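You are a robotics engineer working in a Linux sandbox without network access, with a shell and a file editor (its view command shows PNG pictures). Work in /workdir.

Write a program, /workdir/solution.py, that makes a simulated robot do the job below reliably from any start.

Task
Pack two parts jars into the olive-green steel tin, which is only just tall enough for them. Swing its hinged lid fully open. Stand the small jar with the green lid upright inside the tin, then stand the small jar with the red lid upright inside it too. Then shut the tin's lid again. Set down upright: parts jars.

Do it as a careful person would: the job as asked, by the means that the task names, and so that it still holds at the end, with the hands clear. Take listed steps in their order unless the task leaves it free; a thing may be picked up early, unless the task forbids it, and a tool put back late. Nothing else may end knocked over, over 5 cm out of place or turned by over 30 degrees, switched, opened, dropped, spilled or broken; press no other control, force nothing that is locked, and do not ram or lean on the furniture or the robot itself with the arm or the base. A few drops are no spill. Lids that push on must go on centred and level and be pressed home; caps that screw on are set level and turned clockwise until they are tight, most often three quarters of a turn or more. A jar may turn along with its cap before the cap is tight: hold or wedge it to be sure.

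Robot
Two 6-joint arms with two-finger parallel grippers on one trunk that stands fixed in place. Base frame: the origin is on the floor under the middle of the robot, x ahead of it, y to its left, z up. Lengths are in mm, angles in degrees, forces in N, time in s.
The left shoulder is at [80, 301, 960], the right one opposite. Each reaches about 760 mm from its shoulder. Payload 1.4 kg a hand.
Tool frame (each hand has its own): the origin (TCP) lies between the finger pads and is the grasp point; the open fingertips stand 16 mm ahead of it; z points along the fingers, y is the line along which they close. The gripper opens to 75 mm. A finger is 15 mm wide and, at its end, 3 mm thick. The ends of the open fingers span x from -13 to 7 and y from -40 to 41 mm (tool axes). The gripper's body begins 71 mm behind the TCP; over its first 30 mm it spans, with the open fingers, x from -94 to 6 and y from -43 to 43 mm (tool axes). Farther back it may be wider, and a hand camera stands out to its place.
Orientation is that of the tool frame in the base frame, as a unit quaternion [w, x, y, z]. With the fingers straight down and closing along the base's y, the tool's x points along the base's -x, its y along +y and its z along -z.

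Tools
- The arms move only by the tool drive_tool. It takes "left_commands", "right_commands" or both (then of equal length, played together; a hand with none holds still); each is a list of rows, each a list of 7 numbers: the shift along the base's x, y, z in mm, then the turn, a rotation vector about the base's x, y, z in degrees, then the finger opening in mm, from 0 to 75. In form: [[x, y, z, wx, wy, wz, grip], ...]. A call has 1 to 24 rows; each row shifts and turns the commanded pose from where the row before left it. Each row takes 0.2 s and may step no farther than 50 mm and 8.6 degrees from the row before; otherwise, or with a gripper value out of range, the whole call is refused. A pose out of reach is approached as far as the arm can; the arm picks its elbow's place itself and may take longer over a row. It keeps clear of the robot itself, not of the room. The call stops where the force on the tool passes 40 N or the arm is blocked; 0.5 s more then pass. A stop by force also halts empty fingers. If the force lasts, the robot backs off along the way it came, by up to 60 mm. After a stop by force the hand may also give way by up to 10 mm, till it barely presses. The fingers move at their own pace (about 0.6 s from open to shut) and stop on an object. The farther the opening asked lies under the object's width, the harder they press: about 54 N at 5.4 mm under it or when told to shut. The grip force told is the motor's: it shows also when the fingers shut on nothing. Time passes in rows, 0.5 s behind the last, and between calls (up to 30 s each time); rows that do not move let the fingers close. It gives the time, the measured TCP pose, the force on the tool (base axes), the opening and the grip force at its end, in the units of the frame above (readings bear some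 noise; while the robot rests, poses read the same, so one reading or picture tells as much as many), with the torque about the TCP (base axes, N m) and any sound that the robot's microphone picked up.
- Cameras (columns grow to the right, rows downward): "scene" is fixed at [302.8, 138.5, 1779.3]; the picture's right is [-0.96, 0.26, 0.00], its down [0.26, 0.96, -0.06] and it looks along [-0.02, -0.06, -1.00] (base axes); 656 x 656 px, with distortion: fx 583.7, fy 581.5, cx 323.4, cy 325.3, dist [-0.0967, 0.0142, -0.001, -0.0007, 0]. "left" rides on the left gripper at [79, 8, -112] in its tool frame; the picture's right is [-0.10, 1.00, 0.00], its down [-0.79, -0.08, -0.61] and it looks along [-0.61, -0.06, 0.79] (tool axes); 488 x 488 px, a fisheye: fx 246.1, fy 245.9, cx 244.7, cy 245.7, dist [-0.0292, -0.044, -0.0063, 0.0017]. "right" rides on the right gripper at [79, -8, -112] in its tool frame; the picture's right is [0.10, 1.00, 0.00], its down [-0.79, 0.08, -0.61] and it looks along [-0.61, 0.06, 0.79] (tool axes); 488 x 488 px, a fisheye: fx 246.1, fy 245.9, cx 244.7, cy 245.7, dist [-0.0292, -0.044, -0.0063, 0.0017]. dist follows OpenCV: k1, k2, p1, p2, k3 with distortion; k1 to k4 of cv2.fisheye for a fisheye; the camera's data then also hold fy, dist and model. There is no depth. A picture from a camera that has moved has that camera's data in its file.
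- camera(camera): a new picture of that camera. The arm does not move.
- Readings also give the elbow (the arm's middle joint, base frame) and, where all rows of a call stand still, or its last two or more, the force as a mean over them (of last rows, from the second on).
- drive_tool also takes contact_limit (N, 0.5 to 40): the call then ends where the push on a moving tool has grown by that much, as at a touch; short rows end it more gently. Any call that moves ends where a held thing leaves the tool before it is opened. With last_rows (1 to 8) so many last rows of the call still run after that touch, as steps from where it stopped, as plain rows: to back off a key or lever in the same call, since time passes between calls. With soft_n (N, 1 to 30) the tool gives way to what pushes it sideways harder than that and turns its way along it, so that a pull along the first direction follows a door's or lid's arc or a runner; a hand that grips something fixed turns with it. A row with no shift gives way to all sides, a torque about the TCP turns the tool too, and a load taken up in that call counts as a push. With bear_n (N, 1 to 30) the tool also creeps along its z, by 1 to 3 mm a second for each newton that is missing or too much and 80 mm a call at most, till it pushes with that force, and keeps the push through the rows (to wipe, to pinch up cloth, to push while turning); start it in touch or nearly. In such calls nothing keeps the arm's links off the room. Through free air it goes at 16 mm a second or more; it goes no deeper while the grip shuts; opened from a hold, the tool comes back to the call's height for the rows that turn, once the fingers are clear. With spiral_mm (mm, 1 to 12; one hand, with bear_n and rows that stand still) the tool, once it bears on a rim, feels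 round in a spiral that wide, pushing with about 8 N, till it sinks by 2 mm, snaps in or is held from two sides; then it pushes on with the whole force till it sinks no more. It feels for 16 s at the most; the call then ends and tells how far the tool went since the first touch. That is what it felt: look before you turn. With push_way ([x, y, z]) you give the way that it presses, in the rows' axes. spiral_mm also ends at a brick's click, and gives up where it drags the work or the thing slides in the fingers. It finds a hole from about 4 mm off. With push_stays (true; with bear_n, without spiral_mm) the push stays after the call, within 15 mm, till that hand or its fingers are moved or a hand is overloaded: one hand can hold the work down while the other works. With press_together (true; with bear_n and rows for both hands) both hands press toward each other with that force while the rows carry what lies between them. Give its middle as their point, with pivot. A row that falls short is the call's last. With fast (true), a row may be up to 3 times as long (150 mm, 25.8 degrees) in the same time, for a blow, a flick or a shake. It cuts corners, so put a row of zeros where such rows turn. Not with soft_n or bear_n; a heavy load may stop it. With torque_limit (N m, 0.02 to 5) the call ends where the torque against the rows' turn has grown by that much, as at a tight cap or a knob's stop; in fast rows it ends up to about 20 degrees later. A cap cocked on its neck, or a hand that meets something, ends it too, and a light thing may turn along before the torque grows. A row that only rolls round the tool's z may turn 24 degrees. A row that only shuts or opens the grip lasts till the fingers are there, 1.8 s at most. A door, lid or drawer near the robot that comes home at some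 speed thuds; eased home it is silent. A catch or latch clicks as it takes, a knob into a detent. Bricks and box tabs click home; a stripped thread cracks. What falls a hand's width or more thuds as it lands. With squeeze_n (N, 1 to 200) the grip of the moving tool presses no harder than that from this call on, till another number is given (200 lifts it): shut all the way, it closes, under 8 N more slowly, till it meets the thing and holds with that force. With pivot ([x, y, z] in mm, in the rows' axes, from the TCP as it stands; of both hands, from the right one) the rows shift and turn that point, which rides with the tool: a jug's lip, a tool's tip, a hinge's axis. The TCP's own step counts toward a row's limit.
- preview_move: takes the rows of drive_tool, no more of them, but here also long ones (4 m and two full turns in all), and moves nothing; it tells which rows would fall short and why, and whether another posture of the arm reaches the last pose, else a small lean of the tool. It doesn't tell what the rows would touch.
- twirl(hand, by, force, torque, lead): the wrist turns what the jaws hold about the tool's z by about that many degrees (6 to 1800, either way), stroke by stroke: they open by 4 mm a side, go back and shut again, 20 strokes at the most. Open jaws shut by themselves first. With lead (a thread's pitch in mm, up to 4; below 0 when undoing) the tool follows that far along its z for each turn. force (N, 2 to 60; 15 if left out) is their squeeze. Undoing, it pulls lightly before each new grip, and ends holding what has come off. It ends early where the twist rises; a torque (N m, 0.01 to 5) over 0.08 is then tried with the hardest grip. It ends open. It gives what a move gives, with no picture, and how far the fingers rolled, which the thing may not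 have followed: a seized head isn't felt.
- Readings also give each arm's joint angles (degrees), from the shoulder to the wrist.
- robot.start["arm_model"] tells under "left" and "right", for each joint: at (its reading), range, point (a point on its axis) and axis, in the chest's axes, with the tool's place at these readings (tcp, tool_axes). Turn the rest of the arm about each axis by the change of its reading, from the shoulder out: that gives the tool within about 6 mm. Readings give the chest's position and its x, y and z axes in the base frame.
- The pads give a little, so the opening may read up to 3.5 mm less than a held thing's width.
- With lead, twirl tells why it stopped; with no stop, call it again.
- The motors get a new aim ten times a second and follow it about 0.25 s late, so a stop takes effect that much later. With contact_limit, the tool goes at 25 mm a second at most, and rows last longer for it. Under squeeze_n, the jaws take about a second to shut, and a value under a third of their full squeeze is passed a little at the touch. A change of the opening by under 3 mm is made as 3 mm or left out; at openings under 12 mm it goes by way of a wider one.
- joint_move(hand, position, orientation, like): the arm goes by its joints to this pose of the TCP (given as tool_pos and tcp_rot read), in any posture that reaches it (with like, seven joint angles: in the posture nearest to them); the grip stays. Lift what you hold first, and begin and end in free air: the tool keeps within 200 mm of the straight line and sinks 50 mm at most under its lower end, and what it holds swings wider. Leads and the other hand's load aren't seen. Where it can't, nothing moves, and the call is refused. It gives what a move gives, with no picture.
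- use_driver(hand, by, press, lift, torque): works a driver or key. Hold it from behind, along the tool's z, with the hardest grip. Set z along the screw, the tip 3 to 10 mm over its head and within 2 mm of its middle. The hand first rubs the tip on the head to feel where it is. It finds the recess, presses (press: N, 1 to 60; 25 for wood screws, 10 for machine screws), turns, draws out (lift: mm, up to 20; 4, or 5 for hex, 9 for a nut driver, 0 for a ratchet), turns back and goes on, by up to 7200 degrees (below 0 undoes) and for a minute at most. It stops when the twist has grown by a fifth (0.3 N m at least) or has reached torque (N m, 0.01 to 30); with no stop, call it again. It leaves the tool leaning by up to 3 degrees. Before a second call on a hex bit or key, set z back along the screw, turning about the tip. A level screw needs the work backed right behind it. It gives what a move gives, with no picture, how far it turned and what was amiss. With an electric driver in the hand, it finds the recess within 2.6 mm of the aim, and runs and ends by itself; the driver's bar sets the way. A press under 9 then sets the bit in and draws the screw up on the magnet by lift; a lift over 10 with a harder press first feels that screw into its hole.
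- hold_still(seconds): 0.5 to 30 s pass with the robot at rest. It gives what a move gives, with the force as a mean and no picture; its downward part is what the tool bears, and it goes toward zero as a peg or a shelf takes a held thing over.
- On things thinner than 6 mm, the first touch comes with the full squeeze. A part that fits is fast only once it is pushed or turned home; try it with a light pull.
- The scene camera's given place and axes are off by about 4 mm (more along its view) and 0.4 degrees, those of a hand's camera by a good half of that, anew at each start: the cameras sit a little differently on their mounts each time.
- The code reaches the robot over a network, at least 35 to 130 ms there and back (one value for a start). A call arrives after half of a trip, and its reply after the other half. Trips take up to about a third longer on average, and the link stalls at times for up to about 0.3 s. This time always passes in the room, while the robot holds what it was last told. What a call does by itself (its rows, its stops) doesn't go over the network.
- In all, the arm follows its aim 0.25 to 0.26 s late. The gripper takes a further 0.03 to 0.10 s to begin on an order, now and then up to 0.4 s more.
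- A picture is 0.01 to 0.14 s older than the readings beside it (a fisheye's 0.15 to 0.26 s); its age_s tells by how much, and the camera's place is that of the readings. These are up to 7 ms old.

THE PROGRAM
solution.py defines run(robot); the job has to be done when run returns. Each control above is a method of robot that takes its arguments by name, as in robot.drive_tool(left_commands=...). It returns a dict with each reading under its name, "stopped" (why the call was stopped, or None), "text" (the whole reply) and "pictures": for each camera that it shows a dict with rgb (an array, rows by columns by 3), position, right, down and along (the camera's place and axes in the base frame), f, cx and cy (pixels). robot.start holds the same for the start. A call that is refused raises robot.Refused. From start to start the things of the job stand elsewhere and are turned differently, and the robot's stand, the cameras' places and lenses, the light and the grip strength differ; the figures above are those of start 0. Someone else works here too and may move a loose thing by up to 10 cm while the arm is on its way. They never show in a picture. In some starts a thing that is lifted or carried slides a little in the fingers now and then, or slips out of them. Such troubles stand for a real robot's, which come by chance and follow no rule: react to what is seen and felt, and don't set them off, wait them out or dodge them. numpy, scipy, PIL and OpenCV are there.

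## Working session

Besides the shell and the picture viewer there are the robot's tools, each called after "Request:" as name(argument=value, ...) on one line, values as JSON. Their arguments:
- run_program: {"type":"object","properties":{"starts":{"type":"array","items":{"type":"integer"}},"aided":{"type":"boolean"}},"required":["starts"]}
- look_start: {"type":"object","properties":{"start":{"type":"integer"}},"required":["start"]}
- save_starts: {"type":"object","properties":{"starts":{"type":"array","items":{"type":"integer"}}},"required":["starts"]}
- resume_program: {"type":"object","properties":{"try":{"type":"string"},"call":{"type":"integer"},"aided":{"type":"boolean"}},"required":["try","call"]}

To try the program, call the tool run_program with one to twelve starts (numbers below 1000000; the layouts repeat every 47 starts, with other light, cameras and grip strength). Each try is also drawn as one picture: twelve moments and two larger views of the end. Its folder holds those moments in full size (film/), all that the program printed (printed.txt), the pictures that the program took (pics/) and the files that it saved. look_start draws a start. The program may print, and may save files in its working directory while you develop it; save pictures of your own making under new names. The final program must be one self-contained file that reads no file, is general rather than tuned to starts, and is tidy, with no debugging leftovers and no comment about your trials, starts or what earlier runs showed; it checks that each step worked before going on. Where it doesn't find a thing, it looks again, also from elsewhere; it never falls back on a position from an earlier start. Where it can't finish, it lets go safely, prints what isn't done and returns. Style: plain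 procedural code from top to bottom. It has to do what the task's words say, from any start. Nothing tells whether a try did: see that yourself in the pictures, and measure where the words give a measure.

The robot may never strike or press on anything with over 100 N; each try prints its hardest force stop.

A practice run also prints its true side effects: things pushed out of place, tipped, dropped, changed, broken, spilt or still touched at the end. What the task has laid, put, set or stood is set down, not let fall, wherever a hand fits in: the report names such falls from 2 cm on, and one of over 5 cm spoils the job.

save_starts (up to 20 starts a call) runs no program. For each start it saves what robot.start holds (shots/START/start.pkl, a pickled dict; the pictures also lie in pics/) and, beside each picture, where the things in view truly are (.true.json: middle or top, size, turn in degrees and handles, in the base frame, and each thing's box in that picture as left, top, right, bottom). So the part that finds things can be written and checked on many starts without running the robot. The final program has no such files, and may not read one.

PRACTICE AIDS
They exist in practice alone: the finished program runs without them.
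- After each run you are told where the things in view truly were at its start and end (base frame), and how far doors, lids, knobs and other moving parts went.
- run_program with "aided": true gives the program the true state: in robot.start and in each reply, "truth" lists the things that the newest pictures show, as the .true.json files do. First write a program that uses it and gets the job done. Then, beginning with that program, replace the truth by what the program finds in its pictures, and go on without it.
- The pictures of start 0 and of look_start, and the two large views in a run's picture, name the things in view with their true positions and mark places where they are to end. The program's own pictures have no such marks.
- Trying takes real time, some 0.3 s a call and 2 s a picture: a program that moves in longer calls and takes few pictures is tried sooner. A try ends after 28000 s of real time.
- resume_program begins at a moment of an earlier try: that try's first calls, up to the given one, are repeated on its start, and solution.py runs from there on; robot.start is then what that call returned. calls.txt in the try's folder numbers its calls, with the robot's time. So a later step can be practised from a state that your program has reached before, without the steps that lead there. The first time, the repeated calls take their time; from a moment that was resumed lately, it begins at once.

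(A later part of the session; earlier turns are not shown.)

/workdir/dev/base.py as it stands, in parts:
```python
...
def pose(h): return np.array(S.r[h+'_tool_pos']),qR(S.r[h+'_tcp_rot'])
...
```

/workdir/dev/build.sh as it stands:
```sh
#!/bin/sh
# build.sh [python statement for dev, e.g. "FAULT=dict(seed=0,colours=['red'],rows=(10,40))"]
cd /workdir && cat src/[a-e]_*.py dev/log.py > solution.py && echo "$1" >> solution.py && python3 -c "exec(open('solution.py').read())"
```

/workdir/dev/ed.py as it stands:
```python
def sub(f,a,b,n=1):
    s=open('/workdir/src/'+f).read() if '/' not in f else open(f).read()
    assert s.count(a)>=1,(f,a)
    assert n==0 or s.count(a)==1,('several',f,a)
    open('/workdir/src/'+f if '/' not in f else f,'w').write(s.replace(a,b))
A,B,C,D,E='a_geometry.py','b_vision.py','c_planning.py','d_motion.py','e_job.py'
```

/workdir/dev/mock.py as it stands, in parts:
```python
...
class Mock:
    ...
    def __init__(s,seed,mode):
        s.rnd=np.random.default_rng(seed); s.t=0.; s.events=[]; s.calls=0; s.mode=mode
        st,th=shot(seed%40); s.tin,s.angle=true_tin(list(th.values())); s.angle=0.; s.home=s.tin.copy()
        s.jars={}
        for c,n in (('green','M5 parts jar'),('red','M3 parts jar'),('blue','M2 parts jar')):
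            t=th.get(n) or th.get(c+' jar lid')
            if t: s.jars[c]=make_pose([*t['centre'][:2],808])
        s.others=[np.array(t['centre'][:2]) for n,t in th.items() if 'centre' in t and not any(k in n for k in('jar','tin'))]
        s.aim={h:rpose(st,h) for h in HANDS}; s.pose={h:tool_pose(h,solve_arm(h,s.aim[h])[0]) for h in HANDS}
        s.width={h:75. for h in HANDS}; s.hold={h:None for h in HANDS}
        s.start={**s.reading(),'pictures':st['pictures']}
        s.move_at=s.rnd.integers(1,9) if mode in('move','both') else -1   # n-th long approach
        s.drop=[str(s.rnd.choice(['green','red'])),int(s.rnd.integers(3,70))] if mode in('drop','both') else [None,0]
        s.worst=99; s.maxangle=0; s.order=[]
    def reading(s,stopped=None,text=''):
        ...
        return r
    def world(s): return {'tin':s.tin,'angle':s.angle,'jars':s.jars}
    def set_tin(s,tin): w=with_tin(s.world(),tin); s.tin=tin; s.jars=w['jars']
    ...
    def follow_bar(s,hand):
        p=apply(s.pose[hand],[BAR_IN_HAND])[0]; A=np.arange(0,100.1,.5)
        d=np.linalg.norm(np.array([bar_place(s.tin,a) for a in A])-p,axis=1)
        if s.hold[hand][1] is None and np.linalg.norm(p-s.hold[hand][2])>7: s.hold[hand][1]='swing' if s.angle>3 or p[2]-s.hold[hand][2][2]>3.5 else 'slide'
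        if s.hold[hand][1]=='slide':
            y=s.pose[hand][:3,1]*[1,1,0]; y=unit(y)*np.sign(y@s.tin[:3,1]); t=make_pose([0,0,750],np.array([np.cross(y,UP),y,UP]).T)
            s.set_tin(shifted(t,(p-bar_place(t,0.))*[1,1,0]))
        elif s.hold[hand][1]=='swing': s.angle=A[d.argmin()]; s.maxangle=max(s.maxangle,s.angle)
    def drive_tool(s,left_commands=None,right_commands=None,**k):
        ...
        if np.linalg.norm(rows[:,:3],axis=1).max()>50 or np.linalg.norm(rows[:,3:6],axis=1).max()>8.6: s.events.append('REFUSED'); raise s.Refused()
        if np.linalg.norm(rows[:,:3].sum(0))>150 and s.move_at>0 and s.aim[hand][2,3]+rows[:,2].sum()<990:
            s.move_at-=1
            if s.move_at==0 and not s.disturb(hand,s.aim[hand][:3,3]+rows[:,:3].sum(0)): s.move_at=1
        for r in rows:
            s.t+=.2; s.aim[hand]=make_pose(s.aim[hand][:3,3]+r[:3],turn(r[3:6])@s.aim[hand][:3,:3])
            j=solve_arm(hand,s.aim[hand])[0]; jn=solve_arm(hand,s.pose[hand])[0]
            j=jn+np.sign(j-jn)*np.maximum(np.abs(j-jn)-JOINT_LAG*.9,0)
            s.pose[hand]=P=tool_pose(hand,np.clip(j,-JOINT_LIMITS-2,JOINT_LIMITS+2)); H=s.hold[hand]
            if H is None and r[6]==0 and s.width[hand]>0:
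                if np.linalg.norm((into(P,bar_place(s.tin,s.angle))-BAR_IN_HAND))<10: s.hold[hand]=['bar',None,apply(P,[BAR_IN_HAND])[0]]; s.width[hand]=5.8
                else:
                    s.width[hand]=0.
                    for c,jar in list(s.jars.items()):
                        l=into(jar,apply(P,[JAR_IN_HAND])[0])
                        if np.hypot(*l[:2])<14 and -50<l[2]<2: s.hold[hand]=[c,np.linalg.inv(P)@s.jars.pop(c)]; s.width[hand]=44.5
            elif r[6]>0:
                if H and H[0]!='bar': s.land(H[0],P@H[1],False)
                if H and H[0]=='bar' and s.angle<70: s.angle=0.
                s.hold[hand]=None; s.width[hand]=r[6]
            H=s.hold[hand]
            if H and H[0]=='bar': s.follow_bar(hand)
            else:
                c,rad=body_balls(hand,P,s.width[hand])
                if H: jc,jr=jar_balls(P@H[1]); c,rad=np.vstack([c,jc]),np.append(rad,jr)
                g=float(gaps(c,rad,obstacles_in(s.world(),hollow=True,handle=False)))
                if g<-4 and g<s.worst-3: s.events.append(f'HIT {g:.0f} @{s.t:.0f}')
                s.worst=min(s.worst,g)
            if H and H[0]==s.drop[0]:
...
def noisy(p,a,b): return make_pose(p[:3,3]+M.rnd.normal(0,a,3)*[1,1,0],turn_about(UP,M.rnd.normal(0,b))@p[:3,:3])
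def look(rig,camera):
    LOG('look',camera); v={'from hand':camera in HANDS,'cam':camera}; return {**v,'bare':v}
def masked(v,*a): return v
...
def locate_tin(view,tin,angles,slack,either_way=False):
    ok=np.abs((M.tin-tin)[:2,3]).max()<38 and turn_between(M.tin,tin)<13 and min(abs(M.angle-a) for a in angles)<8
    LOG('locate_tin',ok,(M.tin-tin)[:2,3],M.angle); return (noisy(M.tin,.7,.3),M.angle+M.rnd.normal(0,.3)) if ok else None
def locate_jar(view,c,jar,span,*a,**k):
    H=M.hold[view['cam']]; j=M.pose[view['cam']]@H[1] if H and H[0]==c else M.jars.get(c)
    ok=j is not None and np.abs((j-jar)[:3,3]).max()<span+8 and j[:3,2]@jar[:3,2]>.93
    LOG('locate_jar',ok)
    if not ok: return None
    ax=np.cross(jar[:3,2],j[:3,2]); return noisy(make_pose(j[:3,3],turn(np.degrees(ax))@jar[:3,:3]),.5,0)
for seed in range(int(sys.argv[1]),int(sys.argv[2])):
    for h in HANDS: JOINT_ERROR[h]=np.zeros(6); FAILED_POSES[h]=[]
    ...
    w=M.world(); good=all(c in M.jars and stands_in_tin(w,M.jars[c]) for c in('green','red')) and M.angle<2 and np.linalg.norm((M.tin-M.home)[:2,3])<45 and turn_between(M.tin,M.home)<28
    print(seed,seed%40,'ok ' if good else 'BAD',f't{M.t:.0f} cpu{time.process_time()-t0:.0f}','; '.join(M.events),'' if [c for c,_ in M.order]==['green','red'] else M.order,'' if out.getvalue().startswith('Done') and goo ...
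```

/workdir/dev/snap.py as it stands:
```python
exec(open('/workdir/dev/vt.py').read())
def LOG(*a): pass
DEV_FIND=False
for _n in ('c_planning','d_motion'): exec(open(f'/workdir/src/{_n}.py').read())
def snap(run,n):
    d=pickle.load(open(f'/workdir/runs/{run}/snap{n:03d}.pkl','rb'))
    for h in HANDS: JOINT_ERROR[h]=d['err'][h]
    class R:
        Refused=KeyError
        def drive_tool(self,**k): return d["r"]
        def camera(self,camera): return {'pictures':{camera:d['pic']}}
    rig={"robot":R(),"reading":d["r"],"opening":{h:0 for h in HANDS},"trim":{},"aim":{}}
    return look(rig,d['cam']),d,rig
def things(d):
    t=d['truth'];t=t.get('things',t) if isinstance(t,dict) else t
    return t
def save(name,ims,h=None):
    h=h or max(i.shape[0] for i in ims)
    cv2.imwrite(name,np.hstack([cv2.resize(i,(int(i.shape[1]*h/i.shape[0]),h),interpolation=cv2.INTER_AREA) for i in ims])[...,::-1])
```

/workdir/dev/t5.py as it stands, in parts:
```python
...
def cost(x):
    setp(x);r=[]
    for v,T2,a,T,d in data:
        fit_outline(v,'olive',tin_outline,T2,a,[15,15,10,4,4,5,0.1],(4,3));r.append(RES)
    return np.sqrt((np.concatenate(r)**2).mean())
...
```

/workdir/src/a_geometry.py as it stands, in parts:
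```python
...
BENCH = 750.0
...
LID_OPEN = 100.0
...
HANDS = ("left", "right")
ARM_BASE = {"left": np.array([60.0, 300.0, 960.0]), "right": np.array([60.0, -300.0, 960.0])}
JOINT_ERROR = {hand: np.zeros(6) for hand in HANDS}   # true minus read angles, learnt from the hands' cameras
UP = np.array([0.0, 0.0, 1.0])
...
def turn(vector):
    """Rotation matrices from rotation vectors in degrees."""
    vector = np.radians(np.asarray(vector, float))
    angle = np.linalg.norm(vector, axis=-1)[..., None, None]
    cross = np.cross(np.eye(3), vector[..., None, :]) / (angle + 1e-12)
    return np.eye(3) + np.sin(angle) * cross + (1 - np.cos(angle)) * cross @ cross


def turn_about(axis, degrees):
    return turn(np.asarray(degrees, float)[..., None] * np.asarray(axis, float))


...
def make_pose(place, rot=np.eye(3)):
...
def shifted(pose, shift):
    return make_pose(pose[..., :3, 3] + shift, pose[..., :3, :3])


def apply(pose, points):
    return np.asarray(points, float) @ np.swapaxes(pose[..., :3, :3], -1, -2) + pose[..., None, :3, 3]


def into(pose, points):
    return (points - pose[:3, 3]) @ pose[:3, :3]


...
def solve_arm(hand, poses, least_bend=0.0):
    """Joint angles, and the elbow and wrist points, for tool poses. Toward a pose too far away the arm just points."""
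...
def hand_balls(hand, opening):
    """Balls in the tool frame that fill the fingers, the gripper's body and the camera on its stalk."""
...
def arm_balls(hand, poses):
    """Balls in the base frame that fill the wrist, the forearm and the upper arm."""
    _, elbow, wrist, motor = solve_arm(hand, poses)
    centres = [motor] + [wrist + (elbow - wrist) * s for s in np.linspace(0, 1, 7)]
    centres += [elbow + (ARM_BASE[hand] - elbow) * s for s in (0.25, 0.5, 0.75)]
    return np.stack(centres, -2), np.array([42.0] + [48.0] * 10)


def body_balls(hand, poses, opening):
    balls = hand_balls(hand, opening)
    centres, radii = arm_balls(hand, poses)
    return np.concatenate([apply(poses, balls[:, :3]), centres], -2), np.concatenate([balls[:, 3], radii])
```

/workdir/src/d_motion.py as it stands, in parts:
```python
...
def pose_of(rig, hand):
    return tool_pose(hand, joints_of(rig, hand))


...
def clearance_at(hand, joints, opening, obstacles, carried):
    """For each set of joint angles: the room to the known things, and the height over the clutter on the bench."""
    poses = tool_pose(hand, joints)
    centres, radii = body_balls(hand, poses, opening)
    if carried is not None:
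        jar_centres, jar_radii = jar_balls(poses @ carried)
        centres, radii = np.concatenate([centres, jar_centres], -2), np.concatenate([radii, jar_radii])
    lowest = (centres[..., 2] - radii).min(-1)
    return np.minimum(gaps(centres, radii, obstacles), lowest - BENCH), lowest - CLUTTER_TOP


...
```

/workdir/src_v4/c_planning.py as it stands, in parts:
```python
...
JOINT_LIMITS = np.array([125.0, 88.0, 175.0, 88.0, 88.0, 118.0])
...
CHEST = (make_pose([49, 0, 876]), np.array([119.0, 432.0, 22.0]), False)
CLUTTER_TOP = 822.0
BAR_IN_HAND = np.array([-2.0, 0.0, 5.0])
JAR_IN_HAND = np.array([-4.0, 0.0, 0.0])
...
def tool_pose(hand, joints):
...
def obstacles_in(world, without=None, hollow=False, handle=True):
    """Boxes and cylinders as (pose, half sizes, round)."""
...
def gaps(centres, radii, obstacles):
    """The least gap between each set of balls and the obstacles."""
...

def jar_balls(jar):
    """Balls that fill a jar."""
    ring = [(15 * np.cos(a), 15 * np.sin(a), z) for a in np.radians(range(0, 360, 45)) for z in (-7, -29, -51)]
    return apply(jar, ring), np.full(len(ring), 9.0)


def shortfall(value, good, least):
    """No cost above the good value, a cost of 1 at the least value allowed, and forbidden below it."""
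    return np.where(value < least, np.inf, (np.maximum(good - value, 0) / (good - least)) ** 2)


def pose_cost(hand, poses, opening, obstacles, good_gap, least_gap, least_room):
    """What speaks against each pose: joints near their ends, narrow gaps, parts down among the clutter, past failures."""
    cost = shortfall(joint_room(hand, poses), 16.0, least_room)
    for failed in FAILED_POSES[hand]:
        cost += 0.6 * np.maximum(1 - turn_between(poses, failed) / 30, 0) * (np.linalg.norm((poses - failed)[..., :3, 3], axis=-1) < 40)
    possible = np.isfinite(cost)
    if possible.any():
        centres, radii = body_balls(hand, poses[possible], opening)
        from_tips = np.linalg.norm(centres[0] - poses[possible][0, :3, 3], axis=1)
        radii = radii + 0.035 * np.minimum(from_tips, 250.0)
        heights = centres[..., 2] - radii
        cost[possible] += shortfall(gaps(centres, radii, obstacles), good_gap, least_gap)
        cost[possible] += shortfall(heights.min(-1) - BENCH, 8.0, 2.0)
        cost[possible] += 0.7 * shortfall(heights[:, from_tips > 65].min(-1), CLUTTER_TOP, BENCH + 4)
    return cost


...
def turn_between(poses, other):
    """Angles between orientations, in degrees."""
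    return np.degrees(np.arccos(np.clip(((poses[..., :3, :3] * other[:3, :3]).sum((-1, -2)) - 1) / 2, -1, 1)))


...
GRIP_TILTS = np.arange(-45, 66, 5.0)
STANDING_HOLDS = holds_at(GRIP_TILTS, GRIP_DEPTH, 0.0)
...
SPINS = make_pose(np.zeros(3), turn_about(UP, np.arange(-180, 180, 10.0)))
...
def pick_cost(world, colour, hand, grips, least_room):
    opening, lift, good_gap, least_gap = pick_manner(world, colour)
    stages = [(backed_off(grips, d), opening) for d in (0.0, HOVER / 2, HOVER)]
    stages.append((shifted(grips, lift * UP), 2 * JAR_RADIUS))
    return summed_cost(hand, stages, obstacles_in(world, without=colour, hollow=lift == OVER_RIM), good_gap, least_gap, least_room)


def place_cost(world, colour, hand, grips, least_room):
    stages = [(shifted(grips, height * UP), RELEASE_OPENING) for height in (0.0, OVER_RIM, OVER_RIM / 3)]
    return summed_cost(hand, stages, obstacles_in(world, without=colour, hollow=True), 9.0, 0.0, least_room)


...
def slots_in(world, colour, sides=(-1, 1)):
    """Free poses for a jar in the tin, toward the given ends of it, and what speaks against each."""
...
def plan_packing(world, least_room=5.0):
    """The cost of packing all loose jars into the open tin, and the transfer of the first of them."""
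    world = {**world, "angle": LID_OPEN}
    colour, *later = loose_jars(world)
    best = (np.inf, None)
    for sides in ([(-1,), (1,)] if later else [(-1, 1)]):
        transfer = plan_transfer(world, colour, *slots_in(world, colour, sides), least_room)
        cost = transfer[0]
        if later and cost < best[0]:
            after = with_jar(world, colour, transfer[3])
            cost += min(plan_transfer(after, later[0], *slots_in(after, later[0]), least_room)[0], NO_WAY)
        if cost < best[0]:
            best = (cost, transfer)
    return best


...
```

```bash
cd /workdir; cat > dev/t40.py <<'EOF'
exec(open('/workdir/dev/snap.py').read())
from scipy.optimize import differential_evolution
Z=np.load('/tmp/sc.npz');J,hit=Z['J'],Z['hit']
P=tool_pose('right',J); c,r=body_balls('right',P,40.); n=len(hand_balls('right',40.))
_,elbow,wrist,motor=solve_arm('right',P)
gch=gaps(c,r,[CHEST]); c=c[:,:n+2];r=r[:n+2]
B=ARM_BASE['right']
def seg(c,a,b):
    ab=b-a;t=np.clip(((c-a[:,None])*ab[:,None]).sum(-1)/(ab*ab).sum(-1)[:,None],0,1);return np.linalg.norm(c-a[:,None]-t[...,None]*ab[:,None],axis=-1)
dup=(seg(c,np.tile(B,(len(c),1)),elbow)-r)
rad=np.hypot(c[...,0]-B[0],c[...,1]-B[1])
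def col(top): return np.hypot(rad,np.maximum(c[...,2]-top,0))-r
groups={'fingers':slice(0,n-14-12-3-7-1),'plate+body':slice(n-37,n-8),'stalk+cam':slice(n-8,n),'motor':slice(n,n+1),'wrist':slice(n+1,n+2)}
def model(p,sel=slice(None)):
    return np.minimum.reduce([col(p[0])[sel,:n].min(1)-p[1],dup[sel,:n].min(1)-p[2],np.minimum(col(p[0])[sel,n],dup[sel,n])-p[3]])
f=lambda p:np.logaddexp(0,model(p)*np.where(hit,1,-1)/4).mean()
res=differential_evolution(f,[(880,1050),(20,110),(0,90),(0,110)],seed=0,maxiter=25,popsize=8);print(res.x,res.fun)
g=model(res.x)
for lo,hi in((-99,-10),(-10,0),(0,5),(5,10),(10,15),(15,20),(20,30),(30,999)):
    m=(g>=lo)&(g<hi);print(lo,hi,m.sum(),hit[m].sum())
for i in np.where(hit&(g>10))[0][:25]:
    print(J[i].round(),round(g[i]),'chest',round(gch[i]),{k:(round(col(res.x[0])[i,s].min()),round(dup[i,s].min())) for k,s in groups.items()})
EOF
python3 dev/t40.py
```

```text
[946.5  71.3  39.8  74.6] 0.15711546513057725
-99 -10 143 140
-10 0 55 35
0 5 36 11
5 10 31 6
10 15 41 6
15 20 39 1
20 30 60 1
30 999 495 2
[-12. -24. 139.  80.  24.  36.] 10 chest 34 {'fingers': (82, 76), 'plate+body': (85, 75), 'stalk+cam': (154, 95), 'motor': (198, 190), 'wrist': (213, 168)}
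[  0.  17. 143.  44. -45. -13.] 22 chest 0 {'fingers': (130, 158), 'plate+body': (125, 148), 'stalk+cam': (93, 77), 'motor': (227, 229), 'wrist': (194, 157)}
[-13. -29. 142.  72.  27.  80.] 16 chest 32 {'fingers': (89, 88), 'plate+body': (88, 86), 'stalk+cam': (171, 158), 'motor': (195, 188), 'wrist': (198, 159)}
[  3. -52. 137.  77. -20.  80.] 14 chest 49 {'fingers': (85, 78), 'plate+body': (87, 78), 'stalk+cam': (140, 132), 'motor': (209, 197), 'wrist': (214, 170)}
[ 75. -20. 149.  50.  52.  56.] 58 chest 11 {'fingers': (141, 139), 'plate+body': (129, 126), 'stalk+cam': (160, 130), 'motor': (202, 198), 'wrist': (174, 143)}
[ 44. -56. 144.  72.  21.  81.] 11 chest 51 {'fingers': (84, 79), 'plate+body': (82, 75), 'stalk+cam': (158, 145), 'motor': (187, 176), 'wrist': (187, 152)}
[ -8. -12. 137.  81.  25.  89.] 12 chest 32 {'fingers': (83, 81), 'plate+body': (84, 81), 'stalk+cam': (190, 172), 'motor': (204, 197), 'wrist': (222, 173)}
[ -2.  -9. 142.  77.  30.  54.] 13 chest 19 {'fingers': (84, 84), 'plate+body': (84, 83), 'stalk+cam': (158, 135), 'motor': (185, 181), 'wrist': (200, 161)}
[ 15.  -1. 145.  42.  19.  49.] 62 chest 3 {'fingers': (138, 153), 'plate+body': (133, 142), 'stalk+cam': (138, 131), 'motor': (230, 227), 'wrist': (190, 154)}
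[ -4. -16. 143.  70.  28.  91.] 11 chest 16 {'fingers': (86, 87), 'plate+body': (82, 82), 'stalk+cam': (178, 168), 'motor': (195, 191), 'wrist': (198, 159)}
```

```bash
cd /workdir; cat > dev/t41.py <<'EOF'
exec(open('/workdir/dev/snap.py').read())
from scipy.optimize import differential_evolution
Z=np.load('/tmp/sc.npz');J,hit=Z['J'],Z['hit']
P=tool_pose('right',J); c,r=body_balls('right',P,40.); n=len(hand_balls('right',40.)); c,r=c[:,:n],r[:n]
def model(p): return gaps(c,r,[(make_pose([60,-300,900]),np.array([p[1],0,p[0]-900]),True),(make_pose([60,-300,1060]),np.array([p[2],0,170]),True)])
f=lambda p:np.logaddexp(0,model(p)*np.where(hit,1,-1)/4).mean()
res=differential_evolution(f,[(900,1050),(20,110),(0,90)],seed=0,maxiter=20,popsize=8);print(res.x,res.fun)
g=model(res.x)
for lo,hi in((-99,-10),(-10,0),(0,5),(5,10),(10,15),(15,20),(20,30),(30,999)):
    m=(g>=lo)&(g<hi);print(lo,hi,m.sum(),hit[m].sum())
EOF
python3 dev/t41.py
```

```text
[991.6  67.1   0. ] 0.22805373968456288
-99 -10 122 116
-10 0 81 49
0 5 42 17
5 10 32 8
10 15 48 4
15 20 41 3
20 30 63 3
30 999 471 2
```

```bash
cd /workdir; cat > /tmp/e.py <<'EOF'
exec(open('/workdir/dev/ed.py').read())
sub(C,'''CLUTTER_TOP = 822.0
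''','''COLUMNS = {hand: [(make_pose(ARM_BASE[side]), np.array([70.0, 0.0, 40.0 if side == hand else 270.0]), True) for side in HANDS]
           for hand in HANDS}   # what a hand has to keep from: its own arm's foot, and the other, parked arm
CLUTTER_TOP = 822.0
''')
sub(C,'''def jar_balls(jar):''','''def gap_to_columns(hand, centres, radii):
    """The least gap between the arms' columns and this hand, whose body's balls are given."""
    return gaps(centres[..., :-ARM_BALLS, :], radii[:-ARM_BALLS], COLUMNS[hand])


def jar_balls(jar):''')
sub(C,'''        cost[possible] += shortfall(heights.min(-1) - BENCH, 8.0, 2.0)
''','''        cost[possible] += shortfall(gap_to_columns(hand, centres, radii), 32.0, 8.0)
        cost[possible] += shortfall(heights.min(-1) - BENCH, 8.0, 2.0)
''')
sub(A,'''    return np.stack(centres, -2), np.array([42.0] + [48.0] * 10)''','''    return np.stack(centres, -2), np.array([42.0] + [48.0] * (ARM_BALLS - 1))''')
sub(A,'''JOINT_ERROR = {hand''','''ARM_BALLS = 11
JOINT_ERROR = {hand''')
sub(D,'''    centres, radii = body_balls(hand, poses, opening)
    if carried is not None:''','''    centres, radii = body_balls(hand, poses, opening)
    room = gap_to_columns(hand, centres, radii) - 6.0
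    if carried is not None:''')
sub(D,'''    return np.minimum(gaps(centres, radii, obstacles), lowest - BENCH), lowest - CLUTTER_TOP''','''    return np.minimum.reduce([room, gaps(centres, radii, obstacles), lowest - BENCH]), lowest - CLUTTER_TOP''')
sub(C,'''np.array([70.0, 0.0, 40.0 if side == hand else 270.0])''','''np.array([70.0, 0.0, 40.0 if side == hand else 270.0])''')
EOF
python3 /tmp/e.py && dev/build.sh; grep -e survey -e "tin place" -e transfer -e release -e calibrate runs/028_start222829/log.txt | cut -c1-160; grep -e locate_jar runs/028_start222829/log.txt | sed -n '7,8p;12,13p'
```

```text
   8.7 survey () ([573.7 -41.5] 77.18 1.05) {green:[ 610.8 -188.7 808. ] red:[609.9 151.6 808. ] blue:[ 631. -298.5 808. ]} ()
   8.7 tin place 4.60
  45.0 calibrate right [-0.4 0.1 0.4 1.8 0.2 1.5]
  81.1 survey () ([537.4 -43.9] 76.63 0.48) {green:[ 610.8 -188.7 808. ] red:[610.1 151.6 808. ] blue:[ 631. -298.4 808. ]} ()
  81.1 tin place 1.98
  89.3 calibrate right [-0.7 0.1 0.3 2.1 0.7 1.5]
 125.8 survey () ([528.8 -42.3] 76.34 97.38) {green:[ 610.7 -188.6 808. ] red:[610.1 151.6 808. ] blue:[ 631. -298.4 808. ]} ()
 125.8 NOTE transfer green right 0.41 stand_in_tin 25.00
 152.9 calibrate right [-0.9 0.3 0.3 2.2 0.7 1.5]
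 152.9 release 0.55
 174.5 survey () ([529.4 -42. ] 76.36 96.76) {green:[531.4 -82.3 808. ] red:[610.1 151.6 808. ] blue:[ 631. -298.4 808. ]} (green)
 174.5 NOTE transfer red left 1.10 stand_in_tin 35.00
 201.2 calibrate left [ 0.5 0.1 0.4 1.4 -0. -2.3]
 201.2 release 1.71
 204.9 release inf
 211.7 survey () ([529.8 -42.4] 76.34 96.38) {green:[531.5 -82.3 808. ] blue:[ 630.9 -298.5 808. ]} (green)
 211.7 release inf
 213.0 release 0.00
 234.6 survey () ([529. -42.4] 76.37 97.39) {green:[531.4 -82.3 808. ] red:[613.4 152.8 808. ] blue:[ 631. -298.4 808. ]} (green)
 234.6 NOTE transfer red left 1.91 stand_in_tin 35.00
 259.6 calibrate left [ 0.6 0.1 0.5 1.6 -0.1 -2.3]
 259.6 release inf
 265.6 survey () ([529.4 -42.3] 76.29 96.94) {green:[531.5 -82.3 808. ] blue:[ 631. -298.5 808. ]} (green)
 265.6 release inf
 267.0 release 0.00
 287.8 survey () ([528.9 -42.3] 76.31 97.41) {green:[531.4 -82.3 808. ] red:[616.1 153.5 808. ] blue:[ 631. -298.5 808. ]} (green)
 287.8 NOTE transfer red left 2.71 stand_in_tin 35.00
 312.1 calibrate left [ 0.7 0.1 0.5 1.8 -0.3 -2.3]
 312.1 release 3.12
 333.5 survey () ([529.8 -42.4] 76.28 96.86) {green:[531.5 -82.3 808. ] red:[551.2 -20.4 808. ] blue:[ 631. -298.5 808. ]} (green red)
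 342.8 calibrate right [-0.9 0.4 0.1 2.4 0.9 1.1]
 377.4 survey () ([528.5 -42.3] 75.86 1.08) {green:[529.9 -82.1 808. ] red:[550.1 -20.3 808. ] blue:[ 631. -298.5 808. ]} (green red)
 383.8 calibrate right [-1. 0.4 -0.1 2.6 1. 1. ]
 414.9 survey () ([569.7 -36.5] 77.49 0.49) {green:[572.3 -76.3 808. ] red:[590.7 -14. 808. ] blue:[ 631. -298.4 808. ]} (green red)
 201.2 locate_jar red 0.96 1.00 [-0.8 0.6 -0.1] [ 0.2 -3.9 0.1]
 204.9 locate_jar red 0.89 1.00 [-1.3 1.9 1.3] [-0.9 -1.3 0.2]
 259.6 locate_jar red 0.96 1.00 [1.3 3.3 1.7] [-1.3 -1.5 -0. ]
 267.0 locate_jar red 1.00 1.00 [0.2 0. 0.3] [-0.2 -0.2 -0. ]
```

```bash
cd /workdir; cat > dev/t42.py <<'EOF'
exec(open('/workdir/dev/snap.py').read())
w={'tin':make_pose([529.4,-42,750],turn_about(UP,76.36)),'angle':97.,'jars':{'green':make_pose([531.4,-82.3,808]),'red':make_pose([610,151.6,808])},'packed':['green'],'bare':[]}
JOINT_ERROR['left']=np.array([.5,.1,.4,1.4,0,-2.3])
S,sc=slots_in(w,'red')
for hand in HANDS:
    grips=w['jars']['red']@SPINS@STANDING_HOLDS[:,None]; pk=pick_cost(w,'red',hand,grips,5.).min(1)
    for i,t in enumerate(GRIP_TILTS):
        rel=S[:,None]@SPINS@STANDING_HOLDS[i]; c=place_cost(w,'red',hand,rel,5.)+sc[:,None]
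        if np.isfinite(c.min()):
            k=np.unravel_index(c.argmin(),c.shape);R=rel[k]
            g=[gaps(*body_balls(hand,shifted(R,h*UP),55.),obstacles_in(w,'red',True)) for h in (0,27,80)]
            print(hand,t,'pick',pk[i].round(2),'place',c.min().round(2),np.isfinite(c).sum(),into(w['tin'],S[k[0]][:3,3])[:2],solve_arm(hand,R)[0],np.array(g))
EOF
python3 dev/t42.py
```

```text
right 30.0 pick inf place 0.99 3 [20. -8.] [ 26.6  58.   61.2  36.9  18.7 -35.8] [ 3.5  6.7 13.8]
right 35.0 pick inf place 0.33 4 [20. -8.] [ 24.7  57.7  62.9  36.   26.7 -46. ] [ 5.1 11.9 18.4]
right 40.0 pick inf place 0.27 7 [26. -8.] [ 24.   56.1  68.   28.8  30.6 -44.8] [ 4.7 11.4 17.9]
right 45.0 pick inf place 0.34 15 [32. -8.] [ 23.4  54.9  72.6  21.5  34.4 -43.2] [ 4.5 10.9 17.4]
right 50.0 pick inf place 0.45 12 [26.  0.] [ 21.2  56.2  71.5  25.8  44.  -54.3] [ 7.3 10.8 18.3]
right 55.0 pick inf place 0.46 14 [32.  0.] [ 20.5  56.2  74.5  19.   48.4 -51.9] [ 6.3 12.1 18.6]
right 60.0 pick inf place 0.9 14 [32.  0.] [ 19.4  55.9  78.4  11.6  52.8 -49.6] [ 4.  12.  18.4]
```

```bash
cd /workdir; cat > /tmp/e.py <<'EOF'
exec(open('/workdir/dev/ed.py').read())
sub(C,'''    world = {**world, "angle": LID_OPEN}
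    colour, *later''','''    world = world if world["angle"] > 85 else {**world, "angle": LID_OPEN - 3.0}
    colour, *later''')
M='/workdir/dev/mock.py'
t=open(M).read()
def r(a,b):
    global t
    assert a in t,a
    t=t.replace(a,b)
r("s.worst=99;","s.err={h:s.rnd.normal(0,[.7,.4,.3,1.7,1.7,2.2]) for h in HANDS}; s.grips=s.pinches=0; s.worst=99;")
r("    def world(s):","    def true(s,h): return tool_pose(h,solve_arm(h,s.pose[h])[0]+s.err[h])\n    def world(s):")
r("p=apply(s.pose[hand],[BAR_IN_HAND])[0]","p=apply(s.true(hand),[BAR_IN_HAND])[0]")
r("y=s.pose[hand][:3,1]","y=s.true(hand)[:3,1]")
r("s.pose[hand]=P=tool_pose(hand,np.clip(j,-JOINT_LIMITS-2,JOINT_LIMITS+2));","s.pose[hand]=tool_pose(hand,np.clip(j,-JOINT_LIMITS-2,JOINT_LIMITS+2)); P=s.true(hand);")
r("s.width[hand]=5.8","s.width[hand]=5.8; s.pinches+=1")
r("s.hold[hand]=[c,np.linalg.inv(P)@s.jars.pop(c)];","s.hold[hand]=[c,make_pose(s.rnd.normal(0,1,3),turn(s.rnd.normal(0,[.7,2,0])))@np.linalg.inv(P)@s.jars.pop(c)]; s.grips+=1;")
r("                if H and H[0]=='bar' and s.angle<70: s.angle=0.\n","                if H and H[0]=='bar' and s.angle<70: s.angle=0.\n                if H and H[0]=='bar' and s.angle>90: s.angle=min(s.angle,s.rnd.uniform(96.5,100)); s.set_tin(s.tin@make_pose([s.rnd.normal(0,2),s.rnd.uniform(1,11),0],turn_about(UP,s.rnd.normal(0,2))))\n")
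r("v={'from hand':camera in HANDS,'cam':camera}","v={'from hand':camera in HANDS,'cam':camera,'C':pose_of(rig,camera)@np.linalg.inv(M.true(camera)) if camera in HANDS else np.eye(4)}")
r("    ok=np.abs((M.tin-tin)[:2,3]).max()<38 and turn_between(M.tin,tin)<13","    T=view['C']@M.tin; ok=np.abs((T-tin)[:2,3]).max()<40 and turn_between(T,tin)<14")
r("return (noisy(M.tin,.7,.3)","return (noisy(T,.7,.3)")
r("j=M.pose[view['cam']]@H[1] if H and H[0]==c else M.jars.get(c)\n","j=M.true(view['cam'])@H[1] if H and H[0]==c else M.jars.get(c); j=None if j is None else view['C']@j\n")
r("cpu{time.process_time()-t0:.0f}'","cpu{time.process_time()-t0:.0f} p{M.pinches} g{M.grips}'")
r("for seed in range(int(sys.argv[1]),int(sys.argv[2])):","for seed in (eval(sys.argv[1]) if sys.argv[2]=='-' else range(int(sys.argv[1]),int(sys.argv[2]))):")
open(M,'w').write(t)
EOF
python3 /tmp/e.py && dev/build.sh; export OMP_NUM_THREADS=1 OPENBLAS_NUM_THREADS=1; (timeout 3000 python3 dev/mock.py 0 80 none > /tmp/m1.txt 2>&1 &) ; timeout 3000 python3 dev/mock.py 80 160 none > /tmp/m2.txt 2>&1; while pgrep -f "mock.py 0 80" >/dev/null; do sleep 5; done
```

```text
Still running in the background as job /tmp/bash_jobs.1000/b38dc69f91c0 (pid 7483).
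```

```bash
cd /workdir; cat /tmp/m1.txt /tmp/m2.txt | wc -l; cat /tmp/m1.txt /tmp/m2.txt | grep -v -E " ok  t[0-9]+ cpu[0-9]+ p(2|4) g2 +$" | cut -c1-200; cat /tmp/m1.txt /tmp/m2.txt | grep " p4 " | awk '{print $2}' | sort -n | uniq -c | awk '{printf "%s:%s ",$2,$1}'
```

```text
160
5 5 ok  t194 cpu23 p4 g2 HIT -6 @54  
8 8 ok  t177 cpu8 p2 g2 HIT -6 @36  
18 18 ok  t167 cpu9 p2 g2 HIT -5 @47  
23 23 ok  t179 cpu10 p3 g2   
32 32 ok  t164 cpu7 p2 g2 HIT -6 @36  
40 0 ok  t177 cpu7 p3 g2   
49 9 ok  t207 cpu8 p3 g2   
51 11 ok  t151 cpu7 p2 g2 HIT -4 @34  
53 13 ok  t180 cpu7 p3 g2   
63 23 ok  t157 cpu12 p2 g2 HIT -5 @42  
64 24 ok  t160 cpu6 p2 g2 HIT -5 @37  
75 35 ok  t241 cpu20 p5 g2   
76 36 ok  t142 cpu7 p2 g2 HIT -4 @30  
78 38 ok  t156 cpu6 p2 g2 HIT -4 @35  
81 1 ok  t255 cpu36 p6 g2   
87 7 ok  t205 cpu33 p4 g2 HIT -4 @57  
104 24 ok  t188 cpu7 p3 g2   
112 32 ok  t175 cpu8 p2 g2 HIT -4 @35  
115 35 ok  t249 cpu24 p5 g2   
116 36 ok  t161 cpu8 p3 g2   
121 1 ok  t280 cpu39 p7 g2   
125 5 ok  t254 cpu58 p5 g2   
135 15 ok  t164 cpu7 p3 g2   
144 24 ok  t185 cpu7 p3 g2   
148 28 ok  t770 cpu38 p27 g2   Not done, as too many steps have failed: the tin is not back in its place.
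153 33 ok  t169 cpu8 p3 g2   
1:2 2:4 5:3 6:4 7:4 16:3 25:4 27:4 28:2 34:4 35:2 
```

```bash
cd /workdir; python3 dev/mock.py "[148]" - none v 2>&1 | grep -v -e look -e calibrate -e locate -e release| cut -c1-150 | sed 's/{.*}//' | head -36
```

```text
    8.8 survey [] (array([519.8, -38.4]), np.float64(176.58420621478078), -1.157963253643899) {'green': array([ 692. , -103.3,  808. ]), 'red': array(
    8.8 tin place 4.0
    19.5 pinch True 5.8 [ 0.3  0.8 -0.5]
    24.4 led True 5.8 [-0.  -0.3  0.7]
    32.5 survey [] (array([505.6, -25.1]), np.float64(161.92806474928832), -0.20817641283597305) {'green': array([691.1, -97.2, 808. ]), 'red': array(
    32.5 tin place 1.7
    43.6 survey [] (array([503.4, -21.9]), np.float64(163.23987996982729), -0.11934541141201323) {'green': array([ 694.9, -101.5,  808. ]), 'red': arr
    43.6 tin place 2.0
    54.5 pinch True 5.8 [-0.1 -0.4 -0.5]
    66.2 led True 5.8 [0.8 0.8 1.3]
    74.3 survey [] (array([503.6, -32.3]), np.float64(160.33182852875336), 97.15437607871576) {'green': array([ 690.3, -100.6,  808. ]), 'red': array(
    74.3 NOTE transfer green right 1.1 stand_in_tin 50.0
    90.4 grip True 44.5 0.0 [ 0.3 -1.  -0.5]
    103.6 lowered True 44.5 [ 0.9  0.2 -3.7] [0, 0, 0]
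    114.5 survey [] (array([500.8, -32. ]), np.float64(159.3200608137533), 96.76368384323733) {'green': array([534.1, -47.3, 810. ]), 'red': array([44
    114.5 NOTE transfer red left 0.1 stand_in_tin 20.0
    131.3 grip True 44.5 0.0 [0.3 0.3 0.1]
    144.3 lowered True 44.5 [ 0.6 -0.3 -3.8] [0, 0, 0]
    153.9 survey [] (array([500.3, -30.4]), np.float64(159.49880579807345), 96.93748803683594) {'green': array([537.7, -45.8, 810. ]), 'red': array([4
    164.6 pinch True 5.8 [0.  0.1 0. ]
    178.0 led True 5.8 [ 1.4 -1.5  0.7]
    185.9 survey [] (array([499.3, -32.4]), np.float64(159.3426335490158), 0.19384427166947235) {'green': array([536.6, -47.8, 810. ]), 'red': array([
    197.5 pinch True 5.8 [ 0.1  0.6 -0.3]
    202.2 led True 5.8 [-0.2 -0.1  0.4]
    210.5 survey [] (array([502.5, -30.3]), np.float64(159.76224714543594), 0.38416874277662294) {'green': array([540. , -45.5, 810. ]), 'red': array(
    221.2 pinch True 5.8 [-0.1  0.2 -0.2]
    226.7 led True 5.8 [ 0.  -0.1  0.9]
    235.2 survey [] (array([500. , -29.7]), np.float64(160.0059524800527), 0.1371380521159021) {'green': array([537.5, -44.7, 810. ]), 'red': array([4
    245.9 pinch True 5.8 [ 0.1  0.5 -0.3]
    250.8 led True 5.8 [ 0.  -0.1  0.2]
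    259.1 survey [] (array([501.6, -33.4]), np.float64(159.36282280547613), -0.34549235387847843) {'green': array([539. , -48.8, 810. ]), 'red': array
    269.8 pinch True 5.8 [-0.2  0.1 -0.2]
    275.3 led True 5.8 [0.  0.1 0.2]
    283.6 survey [] (array([502. , -29.6]), np.float64(159.94034380780667), 1.377393968159727) {'green': array([539.5, -44.7, 810. ]), 'red': array([4
    294.3 pinch True 5.8 [-0.7 -0.8 -0.2]
    299.6 led True 5.8 [-0.  -0.   0.7]
```

```bash
cd /workdir; python3 dev/mock.py "[121,125]" - none v 2>&1 | grep -e survey -e "tin place" -e "pinch False" -e " ok " | sed 's/{.*//; s/np.float64//g; s/array//; s/\(\.[0-9]\)[0-9]*/\1/g' | cut -c1-100
```

```text
    8.6 survey [] (([547. ,  70.7]), (-53.6), -1.5) 
    8.6 tin place 4.2
    33.6 survey [] (([529.1,  75.5]), (-22.1), -0.0) 
    33.6 tin place 1.7
    66.6 survey [] (([532.5,  82.7]), (-24.5), 98.2) 
    104.6 survey [] (([537.2,  79.3]), (-24.4), 97.7) 
    144.9 survey [] (([532.4,  77.5]), (-25.3), 96.9) 
    176.7 survey [] (([532.2,  79.9]), (-25.4), -0.3) 
    202.9 survey [] (([536.1,  77.2]), (-24.9), 0.0) 
    229.7 survey [] (([531.9,  79. ]), (-24.9), -0.5) 
    256.1 survey [] (([530.,  81.]), (-24.3), -0.5) 
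    280.0 survey [] (([547.8,  62. ]), (-54.3), -0.2) 
121 1 ok  t280 cpu42 p7 g2   
    8.4 survey [] (([423.4,  22.4]), (-78.2), -0.1) 
    8.4 tin place 4.0
    19.5 survey [] (([425.5,  25.2]), (-78.4), 0.5) 
    19.5 tin place 4.0
    47.8 survey [] (([421.8,  21.8]), (-48.5), -0.2) 
    47.8 tin place 1.6
    58.5 survey [] (([424.6,  22.5]), (-48.2), -0.0) 
    58.5 tin place 1.8
    88.6 survey [] (([422.9,  27.6]), (-49.2), 95.6) 
    112.8 survey [] (([426.8,  24.6]), (-46.1), 96.4) 
    153.7 survey [] (([426.5,  21.4]), (-46.0), 96.5) 
    194.2 survey [] (([423. ,  25.3]), (-46.7), 96.7) 
    225.5 survey [] (([426.5,  27.4]), (-45.8), -0.2) 
    254.0 survey [] (([421.4,  27.4]), (-78.7), -0.1) 
125 5 ok  t254 cpu61 p5 g2   
```

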